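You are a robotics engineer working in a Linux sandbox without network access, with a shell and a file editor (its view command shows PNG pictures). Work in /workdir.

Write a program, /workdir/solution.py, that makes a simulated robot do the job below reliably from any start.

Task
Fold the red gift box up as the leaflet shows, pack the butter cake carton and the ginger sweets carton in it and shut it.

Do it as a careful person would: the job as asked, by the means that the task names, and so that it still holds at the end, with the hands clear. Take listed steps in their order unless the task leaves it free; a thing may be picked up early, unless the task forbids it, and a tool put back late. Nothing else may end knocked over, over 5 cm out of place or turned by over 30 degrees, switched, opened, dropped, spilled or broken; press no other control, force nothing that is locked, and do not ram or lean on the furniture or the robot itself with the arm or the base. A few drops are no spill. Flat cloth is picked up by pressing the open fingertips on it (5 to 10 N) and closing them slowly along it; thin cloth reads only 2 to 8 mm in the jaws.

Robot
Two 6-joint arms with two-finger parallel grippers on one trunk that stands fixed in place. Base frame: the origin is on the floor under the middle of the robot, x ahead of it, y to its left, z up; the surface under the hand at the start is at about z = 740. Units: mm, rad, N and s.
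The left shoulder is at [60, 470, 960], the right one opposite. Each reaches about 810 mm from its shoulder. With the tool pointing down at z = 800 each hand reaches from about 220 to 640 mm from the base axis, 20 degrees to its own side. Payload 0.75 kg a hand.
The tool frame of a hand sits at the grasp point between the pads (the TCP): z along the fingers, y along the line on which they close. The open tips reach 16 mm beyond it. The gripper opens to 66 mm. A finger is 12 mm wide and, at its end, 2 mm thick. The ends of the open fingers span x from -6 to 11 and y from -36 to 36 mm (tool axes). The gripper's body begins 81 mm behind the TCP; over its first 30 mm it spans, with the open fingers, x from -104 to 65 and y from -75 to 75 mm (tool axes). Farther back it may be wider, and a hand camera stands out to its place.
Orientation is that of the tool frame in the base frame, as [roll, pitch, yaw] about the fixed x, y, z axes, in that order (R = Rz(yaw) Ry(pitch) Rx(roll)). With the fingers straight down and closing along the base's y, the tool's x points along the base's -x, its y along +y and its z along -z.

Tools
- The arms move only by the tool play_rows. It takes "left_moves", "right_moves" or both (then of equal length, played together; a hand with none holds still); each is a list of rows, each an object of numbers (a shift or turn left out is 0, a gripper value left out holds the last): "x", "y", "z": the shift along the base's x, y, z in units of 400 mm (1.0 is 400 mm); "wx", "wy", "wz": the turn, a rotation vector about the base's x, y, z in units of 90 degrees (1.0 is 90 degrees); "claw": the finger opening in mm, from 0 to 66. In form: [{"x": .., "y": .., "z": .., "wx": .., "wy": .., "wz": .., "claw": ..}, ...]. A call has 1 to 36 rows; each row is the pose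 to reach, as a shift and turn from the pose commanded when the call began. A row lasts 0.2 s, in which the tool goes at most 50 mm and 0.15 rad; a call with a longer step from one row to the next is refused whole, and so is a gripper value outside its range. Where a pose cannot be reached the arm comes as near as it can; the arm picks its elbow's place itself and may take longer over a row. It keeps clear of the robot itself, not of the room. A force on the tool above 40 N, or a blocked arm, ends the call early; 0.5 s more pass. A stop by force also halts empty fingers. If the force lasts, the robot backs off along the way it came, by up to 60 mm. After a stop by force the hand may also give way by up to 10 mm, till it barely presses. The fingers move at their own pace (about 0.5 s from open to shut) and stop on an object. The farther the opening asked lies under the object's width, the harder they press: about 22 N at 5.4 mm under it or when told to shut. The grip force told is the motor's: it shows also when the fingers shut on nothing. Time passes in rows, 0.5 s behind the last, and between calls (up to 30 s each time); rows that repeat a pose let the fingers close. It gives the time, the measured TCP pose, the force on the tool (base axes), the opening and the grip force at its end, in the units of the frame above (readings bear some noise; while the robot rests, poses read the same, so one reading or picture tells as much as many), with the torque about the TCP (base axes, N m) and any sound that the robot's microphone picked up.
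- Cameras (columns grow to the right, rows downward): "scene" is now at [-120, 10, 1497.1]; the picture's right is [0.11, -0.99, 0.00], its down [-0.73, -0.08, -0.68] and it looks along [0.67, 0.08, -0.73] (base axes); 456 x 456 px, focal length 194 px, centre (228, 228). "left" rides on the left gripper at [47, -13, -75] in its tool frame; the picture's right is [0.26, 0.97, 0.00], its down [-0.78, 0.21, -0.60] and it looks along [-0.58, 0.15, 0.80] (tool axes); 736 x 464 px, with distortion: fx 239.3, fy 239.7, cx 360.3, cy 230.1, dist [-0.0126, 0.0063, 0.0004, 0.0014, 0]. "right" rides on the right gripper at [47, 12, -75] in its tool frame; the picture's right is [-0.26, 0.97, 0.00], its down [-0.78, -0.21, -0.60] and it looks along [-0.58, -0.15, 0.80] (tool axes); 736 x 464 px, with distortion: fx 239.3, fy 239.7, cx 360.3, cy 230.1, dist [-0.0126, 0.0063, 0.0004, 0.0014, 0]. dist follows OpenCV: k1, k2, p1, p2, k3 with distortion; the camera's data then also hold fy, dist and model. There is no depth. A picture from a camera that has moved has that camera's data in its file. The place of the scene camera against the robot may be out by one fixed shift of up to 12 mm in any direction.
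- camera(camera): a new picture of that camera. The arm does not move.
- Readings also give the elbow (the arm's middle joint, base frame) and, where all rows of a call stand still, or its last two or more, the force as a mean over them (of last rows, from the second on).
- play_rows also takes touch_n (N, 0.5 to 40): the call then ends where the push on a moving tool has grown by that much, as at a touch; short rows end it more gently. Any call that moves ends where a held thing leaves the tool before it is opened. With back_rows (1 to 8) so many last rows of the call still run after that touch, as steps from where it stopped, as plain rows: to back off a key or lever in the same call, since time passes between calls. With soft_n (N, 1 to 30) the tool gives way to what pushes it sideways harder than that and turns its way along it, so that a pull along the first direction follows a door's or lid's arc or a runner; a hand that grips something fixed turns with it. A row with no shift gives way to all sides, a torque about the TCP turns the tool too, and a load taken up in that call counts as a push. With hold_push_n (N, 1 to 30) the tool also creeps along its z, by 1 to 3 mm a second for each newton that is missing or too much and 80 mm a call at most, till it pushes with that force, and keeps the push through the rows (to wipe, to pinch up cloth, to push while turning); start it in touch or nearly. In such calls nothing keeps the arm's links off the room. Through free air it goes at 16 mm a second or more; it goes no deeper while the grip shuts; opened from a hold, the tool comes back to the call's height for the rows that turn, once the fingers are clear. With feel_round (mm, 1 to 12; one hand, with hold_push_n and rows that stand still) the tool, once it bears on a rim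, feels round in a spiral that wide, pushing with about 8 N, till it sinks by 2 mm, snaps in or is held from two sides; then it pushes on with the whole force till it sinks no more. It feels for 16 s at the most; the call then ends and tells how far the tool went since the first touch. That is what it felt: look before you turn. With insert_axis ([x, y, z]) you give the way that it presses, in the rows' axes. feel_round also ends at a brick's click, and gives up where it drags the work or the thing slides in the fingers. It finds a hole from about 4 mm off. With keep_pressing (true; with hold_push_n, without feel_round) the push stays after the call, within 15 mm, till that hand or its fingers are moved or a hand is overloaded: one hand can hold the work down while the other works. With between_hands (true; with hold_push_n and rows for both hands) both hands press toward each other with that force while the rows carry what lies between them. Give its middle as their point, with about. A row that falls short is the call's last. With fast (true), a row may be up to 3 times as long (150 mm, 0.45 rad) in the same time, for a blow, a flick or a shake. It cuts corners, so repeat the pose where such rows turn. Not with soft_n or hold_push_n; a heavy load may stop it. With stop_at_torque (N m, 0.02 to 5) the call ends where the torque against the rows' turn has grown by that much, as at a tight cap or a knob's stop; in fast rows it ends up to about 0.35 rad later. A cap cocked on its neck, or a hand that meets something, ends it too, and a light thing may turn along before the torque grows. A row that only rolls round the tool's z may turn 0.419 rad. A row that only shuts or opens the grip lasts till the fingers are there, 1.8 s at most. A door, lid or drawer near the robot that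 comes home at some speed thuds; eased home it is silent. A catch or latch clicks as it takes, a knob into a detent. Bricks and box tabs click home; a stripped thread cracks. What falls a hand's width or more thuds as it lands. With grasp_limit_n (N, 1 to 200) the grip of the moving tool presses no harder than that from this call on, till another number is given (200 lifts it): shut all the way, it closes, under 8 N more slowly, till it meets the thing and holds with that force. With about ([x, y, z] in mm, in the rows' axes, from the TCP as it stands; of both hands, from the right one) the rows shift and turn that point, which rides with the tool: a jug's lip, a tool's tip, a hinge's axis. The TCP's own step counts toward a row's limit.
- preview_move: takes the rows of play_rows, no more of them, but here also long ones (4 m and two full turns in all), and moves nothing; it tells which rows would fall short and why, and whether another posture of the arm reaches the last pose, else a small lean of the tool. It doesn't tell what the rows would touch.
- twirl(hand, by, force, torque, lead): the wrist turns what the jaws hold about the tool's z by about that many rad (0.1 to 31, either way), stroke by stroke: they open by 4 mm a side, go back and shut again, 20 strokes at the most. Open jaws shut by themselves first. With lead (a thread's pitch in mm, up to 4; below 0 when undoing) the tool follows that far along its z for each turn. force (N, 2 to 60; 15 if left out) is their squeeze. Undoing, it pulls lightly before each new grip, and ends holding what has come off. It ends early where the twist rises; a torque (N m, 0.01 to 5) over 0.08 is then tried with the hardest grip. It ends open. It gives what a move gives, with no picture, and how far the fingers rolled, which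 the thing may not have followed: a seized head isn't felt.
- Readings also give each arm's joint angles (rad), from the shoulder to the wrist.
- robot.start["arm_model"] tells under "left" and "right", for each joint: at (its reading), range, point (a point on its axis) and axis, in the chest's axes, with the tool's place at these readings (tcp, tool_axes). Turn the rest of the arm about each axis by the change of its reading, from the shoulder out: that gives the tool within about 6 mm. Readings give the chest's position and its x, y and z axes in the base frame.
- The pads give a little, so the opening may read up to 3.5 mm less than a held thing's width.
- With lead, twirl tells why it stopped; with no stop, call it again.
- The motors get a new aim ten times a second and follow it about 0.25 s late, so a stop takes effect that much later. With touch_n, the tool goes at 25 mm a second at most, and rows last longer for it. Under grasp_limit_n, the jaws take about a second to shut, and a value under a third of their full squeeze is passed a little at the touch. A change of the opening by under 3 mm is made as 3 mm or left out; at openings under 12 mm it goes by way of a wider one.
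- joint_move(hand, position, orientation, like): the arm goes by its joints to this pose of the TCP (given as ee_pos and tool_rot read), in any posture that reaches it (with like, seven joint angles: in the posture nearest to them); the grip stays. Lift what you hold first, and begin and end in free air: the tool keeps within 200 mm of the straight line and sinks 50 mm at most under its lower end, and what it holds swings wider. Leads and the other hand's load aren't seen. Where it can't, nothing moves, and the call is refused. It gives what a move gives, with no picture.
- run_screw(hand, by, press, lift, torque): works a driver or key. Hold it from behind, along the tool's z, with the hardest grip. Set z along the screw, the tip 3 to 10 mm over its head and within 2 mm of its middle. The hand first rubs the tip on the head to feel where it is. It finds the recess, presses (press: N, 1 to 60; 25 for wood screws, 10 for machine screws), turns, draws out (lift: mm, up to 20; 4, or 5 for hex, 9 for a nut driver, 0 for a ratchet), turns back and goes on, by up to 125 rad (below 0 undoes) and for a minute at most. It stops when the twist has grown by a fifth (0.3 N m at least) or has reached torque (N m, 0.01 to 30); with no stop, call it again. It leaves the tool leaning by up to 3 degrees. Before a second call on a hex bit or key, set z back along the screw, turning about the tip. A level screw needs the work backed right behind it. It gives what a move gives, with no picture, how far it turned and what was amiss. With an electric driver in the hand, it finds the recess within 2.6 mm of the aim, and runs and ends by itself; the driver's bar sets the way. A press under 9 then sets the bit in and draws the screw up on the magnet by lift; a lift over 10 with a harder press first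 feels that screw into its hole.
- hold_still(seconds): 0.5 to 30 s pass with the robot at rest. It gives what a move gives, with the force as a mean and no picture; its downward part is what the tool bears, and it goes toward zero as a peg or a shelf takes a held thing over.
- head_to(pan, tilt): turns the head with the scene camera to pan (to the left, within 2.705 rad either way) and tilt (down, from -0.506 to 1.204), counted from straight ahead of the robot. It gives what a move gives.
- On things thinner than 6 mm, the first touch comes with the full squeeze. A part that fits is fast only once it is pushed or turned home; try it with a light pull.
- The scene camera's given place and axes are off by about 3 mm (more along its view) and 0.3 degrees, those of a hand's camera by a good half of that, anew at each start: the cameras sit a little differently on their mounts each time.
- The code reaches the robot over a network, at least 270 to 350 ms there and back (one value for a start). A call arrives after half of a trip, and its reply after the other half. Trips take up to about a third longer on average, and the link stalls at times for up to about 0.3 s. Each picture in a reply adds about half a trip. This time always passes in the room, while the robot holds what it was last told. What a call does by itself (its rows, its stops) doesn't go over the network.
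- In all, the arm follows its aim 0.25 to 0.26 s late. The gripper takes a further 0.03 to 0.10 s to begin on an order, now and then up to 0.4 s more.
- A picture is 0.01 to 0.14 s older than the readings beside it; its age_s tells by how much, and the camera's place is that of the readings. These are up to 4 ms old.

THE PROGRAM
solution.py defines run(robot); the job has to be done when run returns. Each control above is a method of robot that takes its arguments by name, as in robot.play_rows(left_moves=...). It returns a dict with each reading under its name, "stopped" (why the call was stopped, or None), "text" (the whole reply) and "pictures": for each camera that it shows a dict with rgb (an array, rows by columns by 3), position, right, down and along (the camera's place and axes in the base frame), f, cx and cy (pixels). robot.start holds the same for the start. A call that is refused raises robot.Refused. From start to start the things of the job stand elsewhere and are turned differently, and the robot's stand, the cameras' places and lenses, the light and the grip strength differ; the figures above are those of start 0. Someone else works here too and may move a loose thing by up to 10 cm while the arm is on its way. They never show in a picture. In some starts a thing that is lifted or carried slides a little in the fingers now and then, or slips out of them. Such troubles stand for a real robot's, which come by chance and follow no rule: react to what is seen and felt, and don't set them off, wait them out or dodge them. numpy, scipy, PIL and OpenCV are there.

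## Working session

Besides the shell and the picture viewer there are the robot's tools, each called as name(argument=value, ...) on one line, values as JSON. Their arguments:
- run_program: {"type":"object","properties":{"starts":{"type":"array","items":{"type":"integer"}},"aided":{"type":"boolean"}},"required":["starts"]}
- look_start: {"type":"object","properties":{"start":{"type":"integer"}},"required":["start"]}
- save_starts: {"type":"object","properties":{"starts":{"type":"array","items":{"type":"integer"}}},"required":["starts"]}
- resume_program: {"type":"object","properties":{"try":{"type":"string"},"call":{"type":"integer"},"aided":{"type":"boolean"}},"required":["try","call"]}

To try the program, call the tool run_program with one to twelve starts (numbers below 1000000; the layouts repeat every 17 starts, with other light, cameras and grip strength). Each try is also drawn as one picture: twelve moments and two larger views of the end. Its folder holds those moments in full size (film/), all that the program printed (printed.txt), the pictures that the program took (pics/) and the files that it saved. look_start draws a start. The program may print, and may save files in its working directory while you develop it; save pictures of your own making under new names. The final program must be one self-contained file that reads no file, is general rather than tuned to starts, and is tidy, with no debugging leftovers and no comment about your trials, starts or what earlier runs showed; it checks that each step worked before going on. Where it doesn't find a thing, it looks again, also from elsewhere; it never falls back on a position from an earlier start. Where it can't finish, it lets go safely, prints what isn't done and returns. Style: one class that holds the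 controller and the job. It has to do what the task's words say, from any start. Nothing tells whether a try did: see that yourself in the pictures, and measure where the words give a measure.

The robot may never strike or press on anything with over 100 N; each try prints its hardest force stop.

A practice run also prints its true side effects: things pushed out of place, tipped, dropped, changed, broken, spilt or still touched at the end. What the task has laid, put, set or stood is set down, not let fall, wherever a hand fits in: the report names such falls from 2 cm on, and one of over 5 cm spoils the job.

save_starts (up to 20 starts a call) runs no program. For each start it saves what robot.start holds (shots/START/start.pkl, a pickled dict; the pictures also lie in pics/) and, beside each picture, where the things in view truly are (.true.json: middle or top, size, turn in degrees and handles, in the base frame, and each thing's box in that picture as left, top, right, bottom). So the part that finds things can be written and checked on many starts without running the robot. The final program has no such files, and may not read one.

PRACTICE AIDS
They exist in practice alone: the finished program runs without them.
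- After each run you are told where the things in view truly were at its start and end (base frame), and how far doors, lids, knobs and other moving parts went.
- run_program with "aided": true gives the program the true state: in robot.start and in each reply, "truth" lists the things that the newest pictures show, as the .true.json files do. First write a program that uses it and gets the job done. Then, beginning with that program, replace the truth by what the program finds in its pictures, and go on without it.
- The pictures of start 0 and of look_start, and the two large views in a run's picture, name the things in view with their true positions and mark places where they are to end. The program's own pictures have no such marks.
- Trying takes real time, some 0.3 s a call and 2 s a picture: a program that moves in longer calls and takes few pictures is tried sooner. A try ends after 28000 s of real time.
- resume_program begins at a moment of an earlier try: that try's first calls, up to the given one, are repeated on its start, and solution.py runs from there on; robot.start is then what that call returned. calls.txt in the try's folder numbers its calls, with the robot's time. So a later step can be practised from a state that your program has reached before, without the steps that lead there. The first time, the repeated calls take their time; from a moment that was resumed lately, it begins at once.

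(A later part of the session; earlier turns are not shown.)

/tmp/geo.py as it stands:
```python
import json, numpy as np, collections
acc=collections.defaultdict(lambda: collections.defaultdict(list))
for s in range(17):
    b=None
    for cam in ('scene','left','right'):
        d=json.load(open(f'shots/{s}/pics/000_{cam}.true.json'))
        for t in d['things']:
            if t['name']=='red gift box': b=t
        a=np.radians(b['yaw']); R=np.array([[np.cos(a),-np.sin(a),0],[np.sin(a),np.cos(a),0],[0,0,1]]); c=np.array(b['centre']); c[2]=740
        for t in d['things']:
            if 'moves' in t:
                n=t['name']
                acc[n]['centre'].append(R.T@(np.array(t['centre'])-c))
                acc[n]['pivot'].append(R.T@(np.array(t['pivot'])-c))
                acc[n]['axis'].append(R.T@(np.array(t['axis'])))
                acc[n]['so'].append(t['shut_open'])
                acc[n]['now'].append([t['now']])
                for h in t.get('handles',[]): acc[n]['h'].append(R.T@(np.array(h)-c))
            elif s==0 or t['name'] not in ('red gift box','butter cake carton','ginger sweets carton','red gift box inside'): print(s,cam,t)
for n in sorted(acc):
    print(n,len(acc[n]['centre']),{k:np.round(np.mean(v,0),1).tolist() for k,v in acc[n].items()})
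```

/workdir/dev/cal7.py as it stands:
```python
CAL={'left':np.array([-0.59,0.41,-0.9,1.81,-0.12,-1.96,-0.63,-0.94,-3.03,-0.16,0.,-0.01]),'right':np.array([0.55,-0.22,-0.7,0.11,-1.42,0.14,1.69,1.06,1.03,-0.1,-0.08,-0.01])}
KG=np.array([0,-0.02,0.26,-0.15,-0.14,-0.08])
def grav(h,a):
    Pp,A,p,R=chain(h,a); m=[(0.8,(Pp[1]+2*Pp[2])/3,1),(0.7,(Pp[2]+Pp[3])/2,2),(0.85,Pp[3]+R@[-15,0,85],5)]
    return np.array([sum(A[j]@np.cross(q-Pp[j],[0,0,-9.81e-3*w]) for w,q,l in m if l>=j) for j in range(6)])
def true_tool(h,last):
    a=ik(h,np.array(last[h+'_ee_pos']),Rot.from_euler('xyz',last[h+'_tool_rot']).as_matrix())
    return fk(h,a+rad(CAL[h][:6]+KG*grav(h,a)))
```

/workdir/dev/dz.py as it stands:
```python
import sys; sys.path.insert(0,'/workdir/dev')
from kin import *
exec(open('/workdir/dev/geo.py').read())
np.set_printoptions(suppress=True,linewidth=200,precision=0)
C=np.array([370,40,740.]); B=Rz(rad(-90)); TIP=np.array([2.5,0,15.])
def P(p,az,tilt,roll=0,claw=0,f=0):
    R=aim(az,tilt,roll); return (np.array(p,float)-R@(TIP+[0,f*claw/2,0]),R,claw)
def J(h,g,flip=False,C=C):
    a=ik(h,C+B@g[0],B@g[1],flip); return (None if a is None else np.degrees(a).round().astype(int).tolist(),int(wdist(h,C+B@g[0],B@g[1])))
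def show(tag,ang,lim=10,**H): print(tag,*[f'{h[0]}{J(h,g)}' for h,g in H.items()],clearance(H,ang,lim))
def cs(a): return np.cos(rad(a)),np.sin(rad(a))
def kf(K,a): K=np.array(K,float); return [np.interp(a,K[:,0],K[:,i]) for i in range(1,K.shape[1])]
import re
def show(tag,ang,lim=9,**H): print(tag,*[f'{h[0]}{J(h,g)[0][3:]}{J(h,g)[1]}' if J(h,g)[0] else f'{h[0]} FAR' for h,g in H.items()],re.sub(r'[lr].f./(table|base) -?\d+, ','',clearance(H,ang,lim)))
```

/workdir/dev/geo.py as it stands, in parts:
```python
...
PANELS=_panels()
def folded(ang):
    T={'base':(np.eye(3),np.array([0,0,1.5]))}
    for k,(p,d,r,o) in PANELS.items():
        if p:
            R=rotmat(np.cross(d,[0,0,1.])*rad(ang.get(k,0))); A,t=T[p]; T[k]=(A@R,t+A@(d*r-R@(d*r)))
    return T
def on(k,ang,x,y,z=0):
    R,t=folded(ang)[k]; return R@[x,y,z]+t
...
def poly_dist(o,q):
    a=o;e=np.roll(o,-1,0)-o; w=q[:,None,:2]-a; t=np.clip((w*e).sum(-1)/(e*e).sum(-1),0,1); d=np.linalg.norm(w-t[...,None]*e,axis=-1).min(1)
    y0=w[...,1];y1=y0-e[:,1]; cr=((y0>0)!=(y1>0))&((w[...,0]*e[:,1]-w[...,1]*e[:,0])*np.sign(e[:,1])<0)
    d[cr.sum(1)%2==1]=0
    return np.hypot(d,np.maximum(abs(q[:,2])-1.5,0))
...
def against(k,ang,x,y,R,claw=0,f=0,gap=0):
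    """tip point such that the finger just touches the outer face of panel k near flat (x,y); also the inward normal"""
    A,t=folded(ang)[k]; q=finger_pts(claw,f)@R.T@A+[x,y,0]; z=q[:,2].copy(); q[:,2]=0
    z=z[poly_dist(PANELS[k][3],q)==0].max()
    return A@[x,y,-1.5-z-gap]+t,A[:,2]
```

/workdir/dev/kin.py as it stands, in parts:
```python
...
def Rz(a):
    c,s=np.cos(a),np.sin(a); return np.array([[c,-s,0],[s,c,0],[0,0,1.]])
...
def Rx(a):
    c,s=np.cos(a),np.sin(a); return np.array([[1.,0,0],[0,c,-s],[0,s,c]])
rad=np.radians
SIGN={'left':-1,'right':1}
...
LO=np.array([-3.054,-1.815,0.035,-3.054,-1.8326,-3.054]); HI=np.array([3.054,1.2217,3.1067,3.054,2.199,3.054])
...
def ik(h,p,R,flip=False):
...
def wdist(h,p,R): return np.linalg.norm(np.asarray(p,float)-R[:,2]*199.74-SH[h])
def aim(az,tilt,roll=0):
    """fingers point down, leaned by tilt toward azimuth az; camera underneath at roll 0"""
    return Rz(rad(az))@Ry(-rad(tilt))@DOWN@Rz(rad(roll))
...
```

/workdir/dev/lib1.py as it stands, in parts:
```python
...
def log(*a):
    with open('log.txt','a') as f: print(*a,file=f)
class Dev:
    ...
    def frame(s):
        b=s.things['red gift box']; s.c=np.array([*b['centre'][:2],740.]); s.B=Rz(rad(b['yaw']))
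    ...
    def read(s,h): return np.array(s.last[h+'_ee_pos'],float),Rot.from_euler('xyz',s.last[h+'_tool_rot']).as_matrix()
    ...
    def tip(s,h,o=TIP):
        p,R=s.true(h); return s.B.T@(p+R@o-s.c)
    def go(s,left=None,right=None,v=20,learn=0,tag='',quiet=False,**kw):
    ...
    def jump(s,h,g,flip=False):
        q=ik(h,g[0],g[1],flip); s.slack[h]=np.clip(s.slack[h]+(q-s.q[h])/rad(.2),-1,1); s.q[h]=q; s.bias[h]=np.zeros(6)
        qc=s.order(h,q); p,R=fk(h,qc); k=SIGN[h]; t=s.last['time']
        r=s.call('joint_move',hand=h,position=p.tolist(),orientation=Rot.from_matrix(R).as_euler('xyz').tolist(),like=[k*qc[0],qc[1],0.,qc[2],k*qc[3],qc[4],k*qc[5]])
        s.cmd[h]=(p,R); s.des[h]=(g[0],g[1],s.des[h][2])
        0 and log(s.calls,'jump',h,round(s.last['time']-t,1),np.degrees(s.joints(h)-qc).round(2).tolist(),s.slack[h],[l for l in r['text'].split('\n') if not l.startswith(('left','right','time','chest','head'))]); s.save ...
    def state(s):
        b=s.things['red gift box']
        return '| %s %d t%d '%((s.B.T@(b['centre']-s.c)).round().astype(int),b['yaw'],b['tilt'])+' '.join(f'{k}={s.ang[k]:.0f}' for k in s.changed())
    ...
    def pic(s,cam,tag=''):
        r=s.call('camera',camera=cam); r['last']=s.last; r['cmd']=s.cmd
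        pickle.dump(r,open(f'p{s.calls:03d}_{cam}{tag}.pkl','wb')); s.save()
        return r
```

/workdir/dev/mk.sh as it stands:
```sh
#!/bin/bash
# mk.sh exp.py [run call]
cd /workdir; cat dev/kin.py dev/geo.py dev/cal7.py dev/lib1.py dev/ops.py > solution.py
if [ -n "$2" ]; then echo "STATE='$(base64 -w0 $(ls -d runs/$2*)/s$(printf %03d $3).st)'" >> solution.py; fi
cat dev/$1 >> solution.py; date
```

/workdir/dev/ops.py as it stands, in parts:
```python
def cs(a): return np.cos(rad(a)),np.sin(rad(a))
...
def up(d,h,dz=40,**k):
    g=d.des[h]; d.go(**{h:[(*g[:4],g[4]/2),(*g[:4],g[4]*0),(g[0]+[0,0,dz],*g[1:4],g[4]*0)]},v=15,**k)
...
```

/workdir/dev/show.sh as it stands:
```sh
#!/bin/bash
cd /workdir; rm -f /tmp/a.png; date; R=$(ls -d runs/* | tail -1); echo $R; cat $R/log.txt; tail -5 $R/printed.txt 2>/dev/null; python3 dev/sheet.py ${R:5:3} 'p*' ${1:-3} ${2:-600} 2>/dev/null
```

```bash
cd /workdir
cat > /tmp/d1.py <<'E'
exec(open('/workdir/dev/dz.py').read())
A=dict(F=81,B=81,L=0,lfe=90,lbe=90,rfe=0,rbe=0,lo=90,lt=70,li=110)
def PR(p,R,c,f=0): return (np.array(p,float)-R@(TIP+[0,f*c/2,0]),R,c)
for ph,y0,z0 in((30,-22,36),(42,-18,40)):
  L=PR([-90,y0,z0],Rx(rad(ph))@aim(0,0,-90),10)
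  for y,az,t,r in((20,170,67,-90),(15,165,60,-90),(15,165,77,0),(10,170,77,0),(15,160,67,-90),(15,165,70,-45),(15,165,60,-135),(10,165,60,180)):
    show(f'{ph} {y} {az},{t},{r}',A,lim=14,left=L,right=P([-97,y,68],az,t,r))
E
python3 /tmp/d1.py | sed 's/l.f.\/l[a-z]* [0-9]*, //g; s/r.f.\/l[a-z]* [0-9]*, //g'
```

```text
30 20 170,67,-90 l[50, 35, -103]386 r[122, 28, 135]510 l.f+/F 10, l.f-/F 6, r.cam/B 11, r.cam/L 0, hands 2
30 15 165,60,-90 l[50, 35, -103]386 r[113, 17, 147]510 l.f+/F 10, l.f-/F 6, r.rail/F 8, r.cam/L 14, hands 1
30 15 165,77,0 l[50, 35, -103]386 r[149, 37, -159]498 l.f+/F 10, l.f-/F 6, r.rail/F 4, r.rail/B 5, r.rail/L 5, hands 3
30 10 170,77,0 l[50, 35, -103]386 r[139, 39, -152]501 l.f+/F 10, l.f-/F 6, r.rail/F 3, r.rail/B 2, r.rail/L 0, hands 1
30 15 160,67,-90 l[50, 35, -103]386 r[152, 22, 112]497 l.f+/F 10, l.f-/F 6, r.rail/F 0, hands 1
30 15 165,70,-45 l[50, 35, -103]386 r[141, 28, 164]500 l.f+/F 10, l.f-/F 6, r.rail/F 0, hands 1
30 15 165,60,-135 l[50, 35, -103]386 r[114, 17, 101]509 l.f+/F 10, l.f-/F 6, r.rail/L 13, r.cam/L 13, r.d405/F 0, hands 1
30 10 165,60,180 l[50, 35, -103]386 r[116, 17, 54]507 l.f+/F 10, l.f-/F 6, r.rail/L 13, r.d405/F 3, r.d405/rfe 9, hands 1
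42 20 170,67,-90 l[72, 40, -127]372 r[122, 28, 135]510 l.f+/F 8, l.f-/F 2, r.cam/B 11, r.cam/L 0, hands 2
42 15 165,60,-90 l[72, 40, -127]372 r[113, 17, 147]510 l.f+/F 8, l.f-/F 2, r.rail/F 8, r.cam/L 14, hands 2
42 15 165,77,0 l[72, 40, -127]372 r[149, 37, -159]498 l.f+/F 8, l.f-/F 2, r.rail/F 4, r.rail/B 5, r.rail/L 5, hands 1
42 10 170,77,0 l[72, 40, -127]372 r[139, 39, -152]501 l.f+/F 8, l.f-/F 2, r.rail/F 3, r.rail/B 2, r.rail/L 0, hands 2
42 15 160,67,-90 l[72, 40, -127]372 r[152, 22, 112]497 l.f+/F 8, l.f-/F 2, r.rail/F 0, hands 1
42 15 165,70,-45 l[72, 40, -127]372 r[141, 28, 164]500 l.f+/F 8, l.f-/F 2, r.rail/F 0, hands 4
42 15 165,60,-135 l[72, 40, -127]372 r[114, 17, 101]509 l.f+/F 8, l.f-/F 2, r.rail/L 13, r.cam/L 13, r.d405/F 0, hands 3
42 10 165,60,180 l[72, 40, -127]372 r[116, 17, 54]507 l.f+/F 8, l.f-/F 2, r.rail/L 13, r.d405/F 3, r.d405/rfe 9, hands 1
```

```bash
cd /workdir && cat > dev/opt.py <<'E'
exec(open('/workdir/dev/dz.py').read())
from scipy.optimize import differential_evolution
def _edges(x,y,z,step=10):
    g=np.stack(np.meshgrid(*[np.linspace(a,b,int(abs(b-a)/step)+2) for a,b in(x,y,z)],indexing='ij'),-1)
    m=sum(((g[...,i]==v[0])|(g[...,i]==v[1])).astype(int) for i,v in enumerate((x,y,z)))
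    return g[m>=2]
def boxes(h):
    c=12*SIGN[h]
    return dict(rail=((-35,25),(-72,72),(-100,-75)),motor=((-35,30),(-32,32),(-235,-100)),cam=((36,66),(c-16,c+16),(-100,-68)),d405=((-110,-60),(-21,21),(-140,-95)),mount=((-60,-35),(-15,15),(-135,-110)))
BODY={h:{n:_edges(*b) for n,b in boxes(h).items()} for h in SIGN}
_d=np.arange(0,91,5.)
FING=np.array([(x,y,15-d) for d in _d for x in(np.interp(d,[0,65,90],[-2.5,-30,-35]),np.interp(d,[0,65,90],[8.5,24,25])) for y in(.08*min(d,40),np.interp(d,[0,48,70],[1,21,26]))])
NAMES={h:np.concatenate([['f+']*len(FING),['f-']*len(FING)]+[[n]*len(q) for n,q in BODY[h].items()]) for h in SIGN}
BP={h:np.vstack(list(BODY[h].values())) for h in SIGN}; BX={h:np.array(list(boxes(h).values()),float) for h in SIGN}
def hp(h,g):
    f=FING+[0,g[2]/2,0]; return np.vstack([f,f*[1,-1,1],BP[h]])@g[1].T+g[0]
def _sd(q): return np.linalg.norm(np.maximum(q,0),axis=-1)+np.minimum(q.max(-1),0)
def hand_sd(h,g,X):
    """columns: f+, f-, boxes"""
    q=(X-g[0])@g[1]; b=BX[h]; out=_sd(abs(q[:,None]-b.mean(2))-(b[...,1]-b[...,0])/2); d=15-q[:,2]; F=[]
    ex=np.maximum(np.interp(d,[0,65,90],[-2.5,-30,-35])-q[:,0],q[:,0]-np.interp(d,[0,65,90],[8.5,24,25]))*.95; w=np.interp(d,[0,48,70],[1,21,26])
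    for s in(1,-1):
        y=s*q[:,1]-g[2]/2; F.append(_sd(np.c_[ex,np.maximum(-y,(y-w)*.92),np.maximum(-d,d-90)]))
    return np.c_[F[0],F[1],out]
PART=['f+','f-','rail','motor','cam','d405','mount']
def _fill(o,step=9):
    e=np.vstack([np.linspace(a,b,int(np.linalg.norm(b-a)/5)+1,endpoint=False) for a,b in zip(o,np.roll(o,-1,0))])
    g=np.stack(np.meshgrid(np.arange(o[:,0].min(),o[:,0].max(),step),np.arange(o[:,1].min(),o[:,1].max(),step)),-1).reshape(-1,2); g=np.c_[g,0*g[:,0]]
    return np.vstack([np.c_[e,0*e[:,0]],g[poly_dist(o,g)==0]])
FILL={k:_fill(v[3],13) for k,v in PANELS.items()}
class Scene:
    def __init__(s,ang,C=np.array([380,20,740.]),ok=(),yaw=-90):
        T=folded(ang); s.C=np.array(C,float); s.B=Rz(rad(yaw)); s.X=np.vstack([FILL[k]@T[k][0].T+T[k][1] for k in T]); s.k=np.concatenate([[k]*len(FILL[k]) for k in T])
        s.mask={h:np.array([[1e3*any(re.fullmatch(o,f'{h[0]}.{p}/{k}') for o in ok) for p in PART] for k in s.k]) for h in SIGN}
    def gaps(s,**H):
        G={}; pts={}
        for h,g in H.items():
            D=hand_sd(h,g,s.X)-1.5+s.mask[h]; i=D.argmin(0)
            for j,p in enumerate(PART): G[f'{h[0]}.{p}/{s.k[i[j]]}']=D[i[j],j]
            pts[h]=q=hp(h,g); G[h[0]+'/table']=q[2*len(FING):,2].min(); w=q@s.B.T+s.C
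            G[h[0]+'/platform']=_sd(np.c_[w[:,0]-173,w[:,2]-833]).min()
            p,R=s.C+s.B@g[0],s.B@g[1]; G[h[0]+'/reach']=(598-wdist(h,p,R))+5; a=ik(h,p,R)
            if a is not None: G[h[0]+'/limit']=np.degrees(np.minimum(a-LO,HI-a)).min()+5
        if len(H)==2:
            for h,o in(('left','right'),('right','left')):
                D=hand_sd(h,H[h],pts[o]); i,j=np.unravel_index(D.argmin(),D.shape); G[f'{h[0]}.{PART[j]}/{o[0]}.{NAMES[o][i]}']=D[i,j]
        return G
    def show(s,tag='',lim=14,**H):
        G=s.gaps(**H); js=[(h[0],ik(h,s.C+s.B@g[0],s.B@g[1])) for h,g in H.items()]
        print(tag,*[f'{h}{np.degrees(a[3:]).round().astype(int).tolist()}' for h,a in js if a is not None],', '.join(f'{k} {v:.0f}' for k,v in sorted(G.items(),key=lambda t:t[1])[:7] if v<lim))
    def score(s,**H):
        v=np.array(list(s.gaps(**H).values())); m=v.min(); return m-2*np.log(np.exp(-(v-m)/2).sum())
    def best(s,f,bounds,it=25,seed=0,tag='',extra=lambda x:0):
        r=differential_evolution(lambda x:extra(x)-s.score(**f(*x)),bounds,maxiter=it,popsize=8,seed=seed,polish=False,tol=0)
        s.show(f'{tag} {r.x.round().astype(int).tolist()}',lim=max(14,-r.fun+8),**f(*r.x)); return r.x
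def PR(p,R,c,f=0): return (np.array(p,float)-R@(TIP+[0,f*c/2,0]),R,c)
E
cat > /tmp/d1.py <<'E'
exec(open('/workdir/dev/opt.py').read())
A=dict(F=81,B=81,L=0,lfe=90,lbe=90,rfe=0,rbe=0,lo=90,lt=70,li=110)
S=Scene(A,ok=[r'..f./l(o|t|i|fe|be)'],C=[380,0,740])
for roll in(-90,90):
  S.best(lambda ph,y0,z0,y,az,t,r:dict(left=PR([-90,y0,z0],Rx(rad(ph))@aim(0,0,roll),10),right=P([-94,y,68],az,t,r)),[(-20,60),(-45,45),(25,50),(-45,45),(60,200),(20,80),(-180,180)],tag=f'seq1 {roll}',it=40)
  S.best(lambda ph,y0,z0,y,az,t,r:dict(right=PR([-90,y0,z0],Rx(rad(ph))@aim(0,0,roll),10),left=P([-82,y,68],az,t,r)),[(-20,60),(-45,45),(25,35),(-45,45),(-50,60),(50,80),(-180,180)],tag=f'seq2 {roll}',it=40)
for c in(0,30):
  S.best(lambda y,z,az,t,r:dict(left=P([-80,y,68],0,67,-90,45,-1),right=P([-81,y,z],az,t,r,c)),[(-25,25),(15,35),(150,200),(25,70),(60,300)],tag=f'B')
E
time python3 /tmp/d1.py
```

```text
seq1 -90 [-4, 24, 50, -15, 119, 58, 98] l[-3, 67, -45] r[-88, 36, -147] l.mount/T -3, l.d405/T 8, l.f-/lw 8, l.rail/lw 8, l.f+/lw 9, l.motor/lw 11, r.f-/F 11
seq2 -90 [36, -4, 35, 30, -1, 75, 91] r[-37, 68, 83] l[-106, 65, -116] r/limit 7, r.f-/F 11, r/reach 11, r.f+/F 12
seq1 90 [-1, 7, 43, -40, 163, 68, 33] l[-1, 61, 131] r[155, 33, -131] l.cam/lw 4, r.f-/F 6, r.f+/F 7, r.motor/F 9, r.f-/l.rail 9, l.rail/r.rail 10, r.rail/F 11
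seq2 90 [36, 8, 35, 32, -3, 73, 101] r[-37, 69, -99] l[-102, 64, -110] r/limit 6, r/reach 8, r.f+/F 8, r.f-/F 10
B [-24, 31, 187, 50, 267] l[-111, 57, 68] r[76, 35, 161] r.cam/L 14, r.f-/l.f- 14, l.f-/r.f- 16, r.f+/F 16, l/table 16, r.rail/F 17, r.f-/F 18
B [-4, 34, 170, 35, 178] l[-108, 57, 65] r[30, 29, 131] r.f-/l.f- 11, r.f-/F 12, l.f-/r.f- 13, r.rail/L 13, l/table 16
real	0m44.158s
user	0m40.640s
sys	0m3.196s
```

```bash
cd /workdir && cat > dev/e27.py <<'E'
def run(robot):
    d=Dev(robot); P=d.P; d.frame()
    I=lambda x,z,N,H=0:P([x,-5,z],0,77,0,60,F=(H,0,-N))
    def V(b,t,N=0,gap=0,r=35,dp=(0,0,0)):
        p,n=against('li',{'lo':90,'lt':60,'li':b+30},-163.1-r,-9,aim(172,t,172),0,gap=gap); return P(p+dp,172,t,172,0,F=N*n)
    def G(r,l,tag):
        d.go(right=r if isinstance(r,list) else [r]*2,left=l,v=6,quiet=True); A=d.ang
        log(d.calls,tag,[A[k] for k in('lo','lt','li','F','B','L','lfe','lbe')],on('li',A,-223.4,0),d.tip('left'),d.tip('right'),d.state()[:20])
    d.go(left=[I(-76,76,8,2)]*2,v=5,tag='iron')
    up(d,'right',70,quiet=True)
    d.go(right=P([120,-20,130],107,3,-180,0),quiet=True); d.jump('right',P([100,-20,130],172,30,172,0))
    d.go(right=[V(0,30,gap=20,dp=(40,0,0)),V(0,30,gap=3)],v=20,tag='near')
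    G([V(25,30,2),V(45,33,2),V(65,36,3)],I(-76,75,8,4),65)
    G(V(80,38,4),I(-76,75,9,5),80)
    G(V(90,38,5),I(-76,75,10,6),90)
    G(V(91,38,7),I(-76,74,12,7),91)
    G(V(91,38,5),I(-76,74,18,6),'18')
    G(V(90,38,3),I(-76,73,23,4),'23')
    G(V(88,38,1),I(-76,73,23,2),'23 ease')
    G(V(70,38,0),I(-76,73,23,2),'23 free')
    G(V(65,38,0),I(-76,74,8,1),'8 free')
    G(V(65,38,0),I(-76,85,0,0),'0 free')
E
dev/mk.sh e27.py 039 117 && python3 dev/fake.py
```

```text
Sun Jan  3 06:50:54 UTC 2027
128 {'l.cam/table': (1, 0)}
129 {'l.cam/table': (1, 0)}
130 {'l.cam/table': (1, 0)}
ok []
```

resume_program(try="039_start7", call=117, aided=true)

```text
start 7: the program ran to its end; ended at 269 s after 15 calls; force stops 0; side effects: month box left inner is still touched; picture: runs/043_start7/film.png
truly, at the start (base frame, mm): red gift box middle [339.0, 1.0, 741.0], turned -92.0 degrees; butter cake carton middle [371.0, 411.0, 750.0], turned -48.0 degrees; red gift box inside top [343.0, 1.0, 743.0], turned -92.0 degrees; ginger sweets carton middle [403.0, -257.0, 749.0], turned -180.0 degrees; red gift box right outer wall middle [334.0, -124.0, 741.0], turned to -0.0 degrees (shut 90.0, open 0.0); red gift box right wall top middle [333.0, -158.0, 741.0], turned to 0.0 degrees (shut 90.0, open 0.0); red gift box right back ear middle [421.0, -117.0, 741.0], turned to 0.0 degrees (shut 90.0, open 0.0); red gift box right front ear middle [248.0, -110.0, 741.0], turned to -0.0 degrees (shut 90.0, open 0.0); red gift box right inner wall middle [331.0, -193.0, 741.0], turned to 0.0 degrees (shut 90.0, open 0.0); red gift box back wall middle [427.0, -2.0, 741.0], turned to -0.0 degrees (shut 90.0, open 0.0); red gift box front wall middle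 [251.0, 5.0, 741.0], turned to 0.0 degrees (shut 90.0, open 0.0); red gift box left outer wall middle [344.0, 126.0, 741.0], turned to -0.0 degrees (shut 90.0, open 0.0); red gift box left wall top middle [345.0, 161.0, 741.0], turned to 0.0 degrees (shut 90.0, open 0.0); red gift box left inner wall middle [346.0, 195.0, 741.0], turned to 0.0 degrees (shut 90.0, open 0.0); red gift box left front ear middle [257.0, 120.0, 741.0], turned to -0.0 degrees (shut 90.0, open 0.0); red gift box right lid wing middle [510.0, -111.0, 741.0], turned to 0.0 degrees (shut 90.0, open 0.0)
truly, at the end (base frame, mm): red gift box middle [388.0, 48.0, 741.0], turned -100.0 degrees; butter cake carton middle [371.0, 411.0, 750.0], turned -48.0 degrees; red gift box inside top [392.0, 48.0, 743.0], turned -100.0 degrees; ginger sweets carton middle [403.0, -257.0, 749.0], turned -180.0 degrees; red gift box left wall top middle [404.0, 140.0, 807.0], turned to 55.2 degrees (shut 90.0, open 0.0); red gift box left inner wall middle [400.0, 119.0, 783.0], turned to 91.2 degrees (shut 90.0, open 0.0); red gift box left outer wall middle [404.0, 142.0, 773.0], turned to 87.6 degrees (shut 90.0, open 0.0); red gift box left front ear middle [368.0, 143.0, 775.0], turned to 89.0 degrees (shut 90.0, open 0.0); red gift box left back ear middle [439.0, 131.0, 775.0], turned to 89.0 degrees (shut 90.0, open 0.0); red gift box front wall middle [328.0, 59.0, 772.0], turned to 82.2 degrees (shut 90.0, open 0.0); red gift box back wall middle [448.0, 38.0, 773.0], turned to 82.2 degrees (shut 90.0, open 0.0); red gift box left lid wing middle [491.0, 137.0, 855.0], turned to -5.7 degrees (shut 90.0, open 0.0); red gift box lid middle [471.0, 34.0, 856.0], turned to -12.4 degrees (shut 90.0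, open 0.0); red gift box right front ear middle [305.0, -54.0, 771.0], turned to -10.3 degrees (shut 90.0, open 0.0); red gift box right outer wall middle [367.0, -75.0, 742.0], turned to 0.1 degrees (shut 90.0, open 0.0); red gift box right back ear middle [434.0, -76.0, 771.0], turned to -13.4 degrees (shut 90.0, open 0.0)
truly, parts that move: red gift box right outer wall turns from 90 (shut) to 0 (open) degrees: -0 at the start, -0 to 0.1 on the way, 0.1 at the end; red gift box right wall top turns from 90 (shut) to 0 (open) degrees: 0 at the start, 0 to 0.2 on the way, 0.2 at the end; red gift box right back ear turns from 90 (shut) to 0 (open) degrees: 0 at the start, -13.5 to 0 on the way, -13.4 at the end; red gift box right front ear turns from 90 (shut) to 0 (open) degrees: -0 at the start, -10.3 to -0 on the way, -10.3 at the end; red gift box right inner wall turns from 90 (shut) to 0 (open) degrees: 0 at the start, 0 to 0 on the way, -0 at the end; red gift box back wall turns from 90 (shut) to 0 (open) degrees: -0 at the start, -0 to 82.3 on the way, 82.2 at the end; red gift box front wall turns from 90 (shut) to 0 (open) degrees: 0 at the start, 0 to 82.3 on the way, 82.2 at the end; red gift box left outer wall turns from 90 (shut) to 0 (open) degrees: -0 at the start, -0 to 90.8 on the way, 87.6 at the end
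```

```bash
cd /workdir && dev/show.sh 2 736
```

```text
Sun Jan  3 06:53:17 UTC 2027
runs/043_start7
118 iron L [-73.6  -1.7  77.3] e [2.4 3.3 1.3] F [ 3 12 13] | [0 0 1] -99 t0 lfe=90 lbe=89 lo=86 lt=33 li=66
122 near R [-50.7  -9.4  71.7] e [ 1.7 -0.4 -3.3] F [17 -8  2] | [0 0 1] -99 t0 L=-12 lo=84 lt=49 li=52
123 65 [88.6, 64.7, 91.3, 81.0, 80.1, -12.1, 89.2, 89.2] [-62.9   0.   13.1] [-71.9  -5.4  74.4] [-68.6 -10.2  34.8] | [-1 -2  6] -99 t3 
124 80 [89.1, 65.4, 101.6, 81.0, 80.3, -12.1, 89.3, 89.4] [-73.7   0.    8.9] [-71.5  -5.8  74.4] [-75.9  -9.7  32. ] | [-2 -3  5] -99 t2 
125 90 [89.4, 65.4, 106.3, 81.1, 80.7, -12.3, 89.4, 89.6] [-78.5   0.    7.8] [-70.7  -6.6  74.1] [-80.9  -7.9  31.1] | [-4 -4  2] -100 t0
126 91 [89.8, 65.9, 109.8, 81.4, 81.1, -12.3, 89.9, 90.1] [-82.6   0.    7.2] [-70.5  -6.8  74. ] [-83.4  -9.8  32.4] | [-5 -4  2] -100 t0
127 18 [90.0, 67.3, 110.9, 81.7, 81.5, -12.3, 90.1, 90.2] [-85.1   0.    6.9] [-70.4  -6.8  73.8] [-84.9 -11.4  33.1] | [-5 -4  2] -100 t0
128 23 [89.8, 69.7, 107.5, 82.0, 81.8, -12.3, 89.9, 90.0] [-84.    0.    6.7] [-70.2  -6.6  73.5] [-84.1 -13.   31.1] | [-5 -4  1] -99 t0 
129 23 ease [89.7, 70.5, 106.7, 82.1, 82.0, -12.3, 89.9, 89.9] [-84.    0.    6.6] [-70.2  -6.5  73.4] [-81.9 -13.5  29.2] | [-5 -4  1] -99 t0 
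130 23 free [89.7, 70.6, 106.6, 82.2, 82.2, -12.3, 89.9, 89.9] [-84.    0.    6.6] [-70.2  -6.5  73.4] [-69.1  -9.6  27.1] | [-5 -4  1] -99 t0 
131 8 free [89.6, 70.3, 106.8, 82.3, 82.3, -12.3, 89.6, 89.6] [-83.9   0.    6.6] [-70.5  -6.7  73.7] [-66.9  -9.4  29.1] | [-5 -4  2] -100 t0
132 0 free [87.6, 55.2, 91.2, 82.2, 82.2, -12.4, 89.0, 89.0] [-55.1   0.   19.8] [-75.1  -8.3  81.5] [-67.7  -9.1  30.7] | [-10  -6   1] -100
```

```bash
cd /workdir && python3 - <<'E'
s=open('dev/e27.py').read().split("    d.go(left=[I(-76,76")[0]
s+='''    G(V(92,38,9),I(-71,74,12,9),'a')
    G(V(93,38,12),I(-71,74,13,11),'b')
    G(V(93,38,14),I(-71,74,18,12),'c')
    G(V(93,38,10),I(-71,73,22,9),'d')
    G(V(91,38,4),I(-71,73,23,4),'e')
    G(V(70,38,0),I(-71,73,23,2),'23 free')
    g=V(40,38,0); d.go(right=[(g[0],g[1],60)]*3,quiet=True); d.pic('right')
    G(V(45,38,0),I(-71,85,0,0),'0 free')
'''
open('dev/e28.py','w').write(s.replace('P=d.P; d.frame()','P=d.P; d.frame()').replace('P([x,-5,z]','P([x+5,-3,z]'))
E
dev/mk.sh e28.py 043 126 && python3 dev/fake.py
```

```text
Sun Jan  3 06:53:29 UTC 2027
127 {'l.f-/r.f-': (4, 1)}
128 {'l.f-/r.f-': (3, 0)}
129 {'l.f-/r.f-': (8, 0)}
130 {'l.cam/table': (5, 0)}
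131 {'l.cam/table': (2, 0)}
132 {'l.cam/table': (2, 0)}
133 {'l.cam/table': (2, 0)}
ok []
```

resume_program(try="043_start7", call=126, aided=true)

```text
start 7: the program ran to its end; ended at 262 s after 1 calls; force stops 1, the hardest at 40 N; side effects: month box left inner is still touched; month box left roll is still touched; picture: runs/044_start7/film.png
truly, at the start (base frame, mm): red gift box middle [339.0, 1.0, 741.0], turned -92.0 degrees; butter cake carton middle [371.0, 411.0, 750.0], turned -48.0 degrees; red gift box inside top [343.0, 1.0, 743.0], turned -92.0 degrees; ginger sweets carton middle [403.0, -257.0, 749.0], turned -180.0 degrees; red gift box right outer wall middle [334.0, -124.0, 741.0], turned to -0.0 degrees (shut 90.0, open 0.0); red gift box right wall top middle [333.0, -158.0, 741.0], turned to 0.0 degrees (shut 90.0, open 0.0); red gift box right back ear middle [421.0, -117.0, 741.0], turned to 0.0 degrees (shut 90.0, open 0.0); red gift box right front ear middle [248.0, -110.0, 741.0], turned to -0.0 degrees (shut 90.0, open 0.0); red gift box right inner wall middle [331.0, -193.0, 741.0], turned to 0.0 degrees (shut 90.0, open 0.0); red gift box back wall middle [427.0, -2.0, 741.0], turned to -0.0 degrees (shut 90.0, open 0.0); red gift box front wall middle [251.0, 5.0, 741.0], turned to 0.0 degrees (shut 90.0, open 0.0); red gift box left outer wall middle [344.0, 126.0, 741.0], turned to -0.0 degrees (shut 90.0, open 0.0); red gift box left wall top middle [345.0, 161.0, 741.0], turned to 0.0 degrees (shut 90.0, open 0.0); red gift box left inner wall middle [346.0, 195.0, 741.0], turned to 0.0 degrees (shut 90.0, open 0.0); red gift box left front ear middle [257.0, 120.0, 741.0], turned to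 -0.0 degrees (shut 90.0, open 0.0); red gift box right lid wing middle [510.0, -111.0, 741.0], turned to 0.0 degrees (shut 90.0, open 0.0)
truly, at the end (base frame, mm): red gift box middle [387.0, 57.0, 741.0], turned -103.0 degrees; butter cake carton middle [371.0, 411.0, 750.0], turned -48.0 degrees; ginger sweets carton middle [403.0, -257.0, 749.0], turned -180.0 degrees; red gift box left inner wall middle [404.0, 131.0, 780.0], turned to 98.0 degrees (shut 90.0, open 0.0); red gift box left wall top middle [408.0, 147.0, 806.0], turned to 58.5 degrees (shut 90.0, open 0.0); red gift box left outer wall middle [408.0, 149.0, 773.0], turned to 88.7 degrees (shut 90.0, open 0.0); red gift box left front ear middle [372.0, 153.0, 775.0], turned to 89.2 degrees (shut 90.0, open 0.0); red gift box left back ear middle [443.0, 137.0, 775.0], turned to 89.2 degrees (shut 90.0, open 0.0); red gift box front wall middle [328.0, 71.0, 772.0], turned to 81.4 degrees (shut 90.0, open 0.0); red gift box back wall middle [447.0, 44.0, 773.0], turned to 81.3 degrees (shut 90.0, open 0.0); red gift box left lid wing middle [497.0, 140.0, 854.0], turned to -5.7 degrees (shut 90.0, open 0.0); red gift box lid middle [471.0, 38.0, 855.0], turned to -12.9 degrees (shut 90.0, open 0.0); red gift box tuck flap middle [501.0, 31.0, 932.0], turned to -0.0 degrees (shut 90.0, open 0.0); red gift box right front ear middle [298.0, -40.0, 771.0], turned to -10.3 degrees (shut 90.0, open 0.0); red gift box right outer wall middle [359.0, -64.0, 741.0], turned to -0.0 degrees (shut 90.0, open 0.0); red gift box right back ear middle [427.0, -69.0, 770.0], turned to -13.4 degrees (shut 90.0, open 0.0)
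truly, parts that move: red gift box right outer wall turns from 90 (shut) to 0 (open) degrees: -0 at the start, -0 to -0 on the way, -0 at the end; red gift box right wall top turns from 90 (shut) to 0 (open) degrees: 0 at the start, 0 to 0.2 on the way, 0.2 at the end; red gift box right back ear turns from 90 (shut) to 0 (open) degrees: 0 at the start, -13.4 to 0 on the way, -13.4 at the end; red gift box right front ear turns from 90 (shut) to 0 (open) degrees: -0 at the start, -10.3 to -0 on the way, -10.3 at the end; red gift box right inner wall turns from 90 (shut) to 0 (open) degrees: 0 at the start, 0 to 0 on the way, 0 at the end; red gift box back wall turns from 90 (shut) to 0 (open) degrees: -0 at the start, -0 to 81.3 on the way, 81.3 at the end; red gift box front wall turns from 90 (shut) to 0 (open) degrees: 0 at the start, 0 to 81.4 on the way, 81.4 at the end; red gift box left outer wall turns from 90 (shut) to 0 (open) degrees: -0 at the start, -0 to 89.8 on the way, 88.7 at the end
```

```bash
cd /workdir && dev/show.sh 1 1000
```

```text
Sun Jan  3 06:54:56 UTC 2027
runs/044_start7
!! ['stopped in row 3 (right hand): the force on the tool passed its limit at 40 N (the readings are from after the']
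```

```bash
cd /workdir && cat > dev/e29.py <<'E'
def run(robot):
    d=Dev(robot); P=d.P; d.frame()
    I=lambda x,z,N,H=0:P([x,0,z],0,77,0,40,F=(H,0,-N))
    def G(l,tag,v=5):
        d.go(left=l,v=v,quiet=True); A=d.ang
        log(d.calls,tag,[A[k] for k in('lo','lt','li','F','B','L','lfe','lbe')],on('li',A,-223.4,0),d.tip('left',d.des['left'][3]),d.state()[:16],d.last['left_gripper_width'],d.last['left_gripper_force'])
    def U(x,z,t,N=0,c=None,dx=0):
        c=(x+95.5+dx)/cs(t)[0] if c is None else c; R=d.B@Rx(rad(15))@aim(0,t,-90); o=TIP+[0,-c/2,0]
        return (d.c+d.B@np.array([x,-5,z])-R@o,R,c,o,np.array([0,0,-N]))
    G([I(-66,75,4),I(-75,95,0),I(-95,110,0),P([-95,0,120],0,35,-30,40),U(-75,110,25,c=40)],'lift',14)
    G([U(-70,85,25,1,c=36),U(-66,68,25,5,dx=3)],'on')
    G([U(-65,58,22,8,dx=1)],'a',4)
    G([U(-66,50,15,8)],'b',4)
    G([U(-70,42,8,7)],'c',4)
    G([U(-75,36,4,6)],'d',4)
    G([U(-80,31,0,5)],'e',4)
    G([U(-85,27,0,5)]*2,'f',4)
    G([U(-90,25,0,10,c=0)]*3,'full')
    G([U(-90,25,0,20,c=0)]*3,'push')
    G([U(-90,25,0,8,c=0),U(-82,25,0,4,c=16),U(-75,25,0,c=30),U(-75,25,0,c=30)],'open')
E
dev/mk.sh e29.py 039 119 && python3 dev/fake.py
```

```text
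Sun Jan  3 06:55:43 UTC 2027
ok []
```

resume_program(try="039_start7", call=119, aided=true)

```text
start 7: the program ran to its end; ended at 255 s after 3 calls; force stops 1, the hardest at 40 N; side effects: month box is still touched; month box right side is still touched; month box left inner is still touched; picture: runs/045_start7/film.png
truly, at the start (base frame, mm): red gift box middle [339.0, 1.0, 741.0], turned -92.0 degrees; butter cake carton middle [371.0, 411.0, 750.0], turned -48.0 degrees; red gift box inside top [343.0, 1.0, 743.0], turned -92.0 degrees; ginger sweets carton middle [403.0, -257.0, 749.0], turned -180.0 degrees; red gift box right outer wall middle [334.0, -124.0, 741.0], turned to -0.0 degrees (shut 90.0, open 0.0); red gift box right wall top middle [333.0, -158.0, 741.0], turned to 0.0 degrees (shut 90.0, open 0.0); red gift box right back ear middle [421.0, -117.0, 741.0], turned to 0.0 degrees (shut 90.0, open 0.0); red gift box right front ear middle [248.0, -110.0, 741.0], turned to -0.0 degrees (shut 90.0, open 0.0); red gift box right inner wall middle [331.0, -193.0, 741.0], turned to 0.0 degrees (shut 90.0, open 0.0); red gift box back wall middle [427.0, -2.0, 741.0], turned to -0.0 degrees (shut 90.0, open 0.0); red gift box front wall middle [251.0, 5.0, 741.0], turned to 0.0 degrees (shut 90.0, open 0.0); red gift box left outer wall middle [344.0, 126.0, 741.0], turned to -0.0 degrees (shut 90.0, open 0.0); red gift box left wall top middle [345.0, 161.0, 741.0], turned to 0.0 degrees (shut 90.0, open 0.0); red gift box left inner wall middle [346.0, 195.0, 741.0], turned to 0.0 degrees (shut 90.0, open 0.0); red gift box left front ear middle [257.0, 120.0, 741.0], turned to -0.0 degrees (shut 90.0,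 open 0.0); red gift box right lid wing middle [510.0, -111.0, 741.0], turned to 0.0 degrees (shut 90.0, open 0.0)
truly, at the end (base frame, mm): red gift box middle [393.0, 37.0, 741.0], turned -99.0 degrees; butter cake carton middle [371.0, 411.0, 750.0], turned -48.0 degrees; red gift box inside top [397.0, 36.0, 743.0], turned -99.0 degrees; ginger sweets carton middle [403.0, -257.0, 749.0], turned -180.0 degrees; red gift box left inner wall middle [407.0, 127.0, 804.0], turned to 50.5 degrees (shut 90.0, open 0.0); red gift box right outer wall middle [373.0, -87.0, 741.0], turned to -0.0 degrees (shut 90.0, open 0.0); red gift box left wall top middle [412.0, 160.0, 798.0], turned to 65.9 degrees (shut 90.0, open 0.0); red gift box left front ear middle [368.0, 121.0, 774.0], turned to 116.0 degrees (shut 90.0, open 0.0); red gift box right back ear middle [440.0, -86.0, 771.0], turned to -13.4 degrees (shut 90.0, open 0.0); red gift box left outer wall middle [410.0, 145.0, 768.0], turned to 58.3 degrees (shut 90.0, open 0.0); red gift box left back ear middle [443.0, 108.0, 774.0], turned to 118.2 degrees (shut 90.0, open 0.0); red gift box right wall top middle [368.0, -121.0, 742.0], turned to 0.2 degrees (shut 90.0, open 0.0); red gift box right front ear middle [311.0, -66.0, 771.0], turned to -10.3 degrees (shut 90.0, open 0.0); red gift box left lid wing middle [494.0, 127.0, 855.0], turned to -5.7 degrees (shut 90.0, open 0.0); red gift box back wall middle [453.0, 27.0, 773.0], turned to 82.4 degrees (shut 90.0, open 0.0); red gift box front wall middle [333.0, 46.0, 772.0], turned to 82.9 degrees (shut 90.0, open 0.0)
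truly, parts that move: red gift box right outer wall turns from 90 (shut) to 0 (open) degrees: -0 at the start, -0 to -0 on the way, -0 at the end; red gift box right wall top turns from 90 (shut) to 0 (open) degrees: 0 at the start, 0 to 0.2 on the way, 0.2 at the end; red gift box right back ear turns from 90 (shut) to 0 (open) degrees: 0 at the start, -13.4 to 0 on the way, -13.4 at the end; red gift box right front ear turns from 90 (shut) to 0 (open) degrees: -0 at the start, -10.3 to -0 on the way, -10.3 at the end; red gift box right inner wall turns from 90 (shut) to 0 (open) degrees: 0 at the start, 0 to 0 on the way, 0 at the end; red gift box back wall turns from 90 (shut) to 0 (open) degrees: -0 at the start, -0 to 82.4 on the way, 82.4 at the end; red gift box front wall turns from 90 (shut) to 0 (open) degrees: 0 at the start, 0 to 82.9 on the way, 82.9 at the end; red gift box left outer wall turns from 90 (shut) to 0 (open) degrees: -0 at the start, -0 to 92.4 on the way, 58.3 at the end
```

```bash
cd /workdir && dev/show.sh 1 1000
```

```text
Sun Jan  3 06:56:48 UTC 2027
runs/045_start7
120 lift [50.8, 37.8, 36.7, 80.7, 79.5, -14.9, 89.7, 86.5] [-98.4   0.  106.3] [-75.4  -4.7 109.6] | [0 0 1] -99 t0 40.0 0.2
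121 on [53.2, 65.9, 51.0, 81.4, 80.5, -14.9, 104.7, 107.3] [-68.3   0.   68.3] [-61.8  -5.3  82.3] | [0 0 1] -99 t0 35.3 0.1
!! ['stopped in row 3 (left hand): the force on the tool passed its limit at 40 N (the readings are from after the ']
```

```bash
cd /workdir && python3 - <<'E'
s=open('dev/e29.py').read().split('\n')
i=[k for k,l in enumerate(s) if "'lift'" in l][0]
s[i]="    G([I(-66,75,4),I(-85,90,0),I(-135,90,0),P([-165,0,90],0,55,-30,40),U(-150,80,50,c=45)],'lift',14)"
s[i+1]="    G([U(-125,78,50,c=45),U(-100,85,50,c=45),U(-75,82,48,1,c=38)],'up',8); G([U(-66,68,28,5)],'on')"
open('dev/e29.py','w').write('\n'.join(s))
E
dev/mk.sh e29.py 039 119 && python3 dev/fake.py
```

```text
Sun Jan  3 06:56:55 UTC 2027
ok []
```

resume_program(try="039_start7", call=119, aided=true)

```text
start 7: the program ran to its end; ended at 275 s after 14 calls; force stops 0; side effects: month box is still touched; month box right side is still touched; month box left inner is still touched; picture: runs/046_start7/film.png
truly, at the start (base frame, mm): red gift box middle [339.0, 1.0, 741.0], turned -92.0 degrees; butter cake carton middle [371.0, 411.0, 750.0], turned -48.0 degrees; red gift box inside top [343.0, 1.0, 743.0], turned -92.0 degrees; ginger sweets carton middle [403.0, -257.0, 749.0], turned -180.0 degrees; red gift box right outer wall middle [334.0, -124.0, 741.0], turned to -0.0 degrees (shut 90.0, open 0.0); red gift box right wall top middle [333.0, -158.0, 741.0], turned to 0.0 degrees (shut 90.0, open 0.0); red gift box right back ear middle [421.0, -117.0, 741.0], turned to 0.0 degrees (shut 90.0, open 0.0); red gift box right front ear middle [248.0, -110.0, 741.0], turned to -0.0 degrees (shut 90.0, open 0.0); red gift box right inner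 wall middle [331.0, -193.0, 741.0], turned to 0.0 degrees (shut 90.0, open 0.0); red gift box back wall middle [427.0, -2.0, 741.0], turned to -0.0 degrees (shut 90.0, open 0.0); red gift box front wall middle [251.0, 5.0, 741.0], turned to 0.0 degrees (shut 90.0, open 0.0); red gift box left outer wall middle [344.0, 126.0, 741.0], turned to -0.0 degrees (shut 90.0, open 0.0); red gift box left wall top middle [345.0, 161.0, 741.0], turned to 0.0 degrees (shut 90.0, open 0.0); red gift box left inner wall middle [346.0, 195.0, 741.0], turned to 0.0 degrees (shut 90.0, open 0.0); red gift box left front ear middle [257.0, 120.0, 741.0], turned to -0.0 degrees (shut 90.0, open 0.0); red gift box right lid wing middle [510.0, -111.0, 741.0], turned to 0.0 degrees (shut 90.0, open 0.0)
truly, at the end (base frame, mm): red gift box middle [393.0, 37.0, 741.0], turned -99.0 degrees; butter cake carton middle [371.0, 411.0, 750.0], turned -48.0 degrees; red gift box inside top [397.0, 36.0, 743.0], turned -99.0 degrees; ginger sweets carton middle [403.0, -257.0, 749.0], turned -180.0 degrees; red gift box left outer wall middle [408.0, 129.0, 773.0], turned to 89.5 degrees (shut 90.0, open 0.0); red gift box left inner wall middle [406.0, 117.0, 778.0], turned to 110.1 degrees (shut 90.0, open 0.0); red gift box left front ear middle [372.0, 132.0, 775.0], turned to 89.4 degrees (shut 90.0, open 0.0); red gift box left wall top middle [408.0, 127.0, 806.0], turned to 57.0 degrees (shut 90.0, open 0.0); red gift box left back ear middle [443.0, 120.0, 775.0], turned to 89.4 degrees (shut 90.0, open 0.0); red gift box right outer wall middle [373.0, -86.0, 741.0], turned to -0.0 degrees (shut 90.0, open 0.0); red gift box right back ear middle [441.0, -86.0, 770.0], turned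 to -13.4 degrees (shut 90.0, open 0.0); red gift box right wall top middle [368.0, -121.0, 742.0], turned to 0.2 degrees (shut 90.0, open 0.0); red gift box right front ear middle [310.0, -66.0, 771.0], turned to -10.3 degrees (shut 90.0, open 0.0); red gift box back wall middle [453.0, 27.0, 773.0], turned to 81.6 degrees (shut 90.0, open 0.0); red gift box front wall middle [333.0, 47.0, 772.0], turned to 81.5 degrees (shut 90.0, open 0.0); red gift box right inner wall middle [362.0, -155.0, 742.0], turned to -0.0 degrees (shut 90.0, open 0.0)
truly, parts that move: red gift box right outer wall turns from 90 (shut) to 0 (open) degrees: -0 at the start, -0 to -0 on the way, -0 at the end; red gift box right wall top turns from 90 (shut) to 0 (open) degrees: 0 at the start, 0 to 0.2 on the way, 0.2 at the end; red gift box right back ear turns from 90 (shut) to 0 (open) degrees: 0 at the start, -13.4 to 0 on the way, -13.4 at the end; red gift box right front ear turns from 90 (shut) to 0 (open) degrees: -0 at the start, -10.3 to -0 on the way, -10.3 at the end; red gift box right inner wall turns from 90 (shut) to 0 (open) degrees: 0 at the start, 0 to 0 on the way, -0 at the end; red gift box back wall turns from 90 (shut) to 0 (open) degrees: -0 at the start, -0 to 81.6 on the way, 81.6 at the end; red gift box front wall turns from 90 (shut) to 0 (open) degrees: 0 at the start, 0 to 81.5 on the way, 81.5 at the end; red gift box left outer wall turns from 90 (shut) to 0 (open) degrees: -0 at the start, -0 to 92.4 on the way, 89.5 at the end
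```

```bash
cd /workdir && dev/show.sh 1 1000
```

```text
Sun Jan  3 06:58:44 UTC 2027
runs/046_start7
120 lift [50.1, 36.6, 36.0, 80.7, 79.5, -14.9, 89.7, 86.5] [-101.5    0.   107.4] [-149.2   -5.7   79. ] | [0 0 1] -99 t0 46.0 0.0
121 up [83.9, 38.1, 37.2, 80.7, 79.5, -14.9, 89.7, 88.0] [-40.    0.   91.3] [-75.9  -4.4  81.8] | [0 0 1] -99 t0 37.2 0.1
122 on [87.0, 60.8, 56.6, 80.7, 79.5, -14.9, 89.7, 88.8] [-35.9   0.   43.1] [-68.1  -7.   61.9] | [0 0 1] -99 t0 32.0 1.3
123 a [87.8, 68.3, 68.7, 80.7, 79.5, -14.9, 89.6, 89.0] [-46.7   0.   24.7] [-66.9  -8.9  48. ] | [0 0 1] -99 t0 35.3 0.8
124 b [88.4, 67.1, 81.8, 80.7, 79.7, -14.9, 89.3, 89.1] [-56.3   0.   16.6] [-67.5 -10.   40. ] | [0 0 1] -99 t0 30.2 0.7
125 c [88.8, 65.6, 92.6, 80.7, 80.0, -14.9, 89.2, 89.2] [-64.9   0.   11.9] [-70.6  -9.6  33.3] | [0 0 1] -99 t0 25.1 0.8
126 d [89.1, 65.2, 98.9, 80.7, 80.2, -14.9, 89.3, 89.3] [-70.7   0.    9.7] [-73.9  -8.8  30. ] | [0 0 1] -99 t0 20.9 1.6
!! ['stopped in row 2 (left hand): the held thing left the tool; the commanded pose is now the measured one']
128 e [89.5, 63.2, 107.4, 81.0, 80.9, -14.9, 89.4, 89.4] [-77.4   0.    8.2] [-78.6  -8.6  27.5] | [0 0 1] -99 t0 16.0 2.0
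!! ['stopped in row 3 (left hand): the held thing left the tool; the commanded pose is now the measured one']
130 f [90.4, 59.2, 119.3, 81.5, 81.5, -14.9, 89.9, 89.9] [-85.8   0.    7.7] [-84.1  -6.4  25.3] | [0 1 2] -99 t0 10.9 1.2
131 full [90.4, 59.6, 119.9, 81.5, 81.5, -14.9, 89.9, 90.0] [-86.9   0.    7.6] [-89.3  -6.5  25.1] | [0 1 1] -99 t0 8.2 20.9
132 push [90.4, 60.6, 119.0, 81.5, 81.5, -14.9, 90.0, 90.0] [-86.9   0.    7.5] [-89.3  -6.4  24.8] | [0 1 1] -99 t0 8.2 21.0
133 open [89.5, 57.0, 110.1, 81.5, 81.6, -14.9, 89.4, 89.4] [-74.2   0.    9.6] [-74.7  -6.7  22.8] | [0 1 1] -99 t0 30.6 0.0
```

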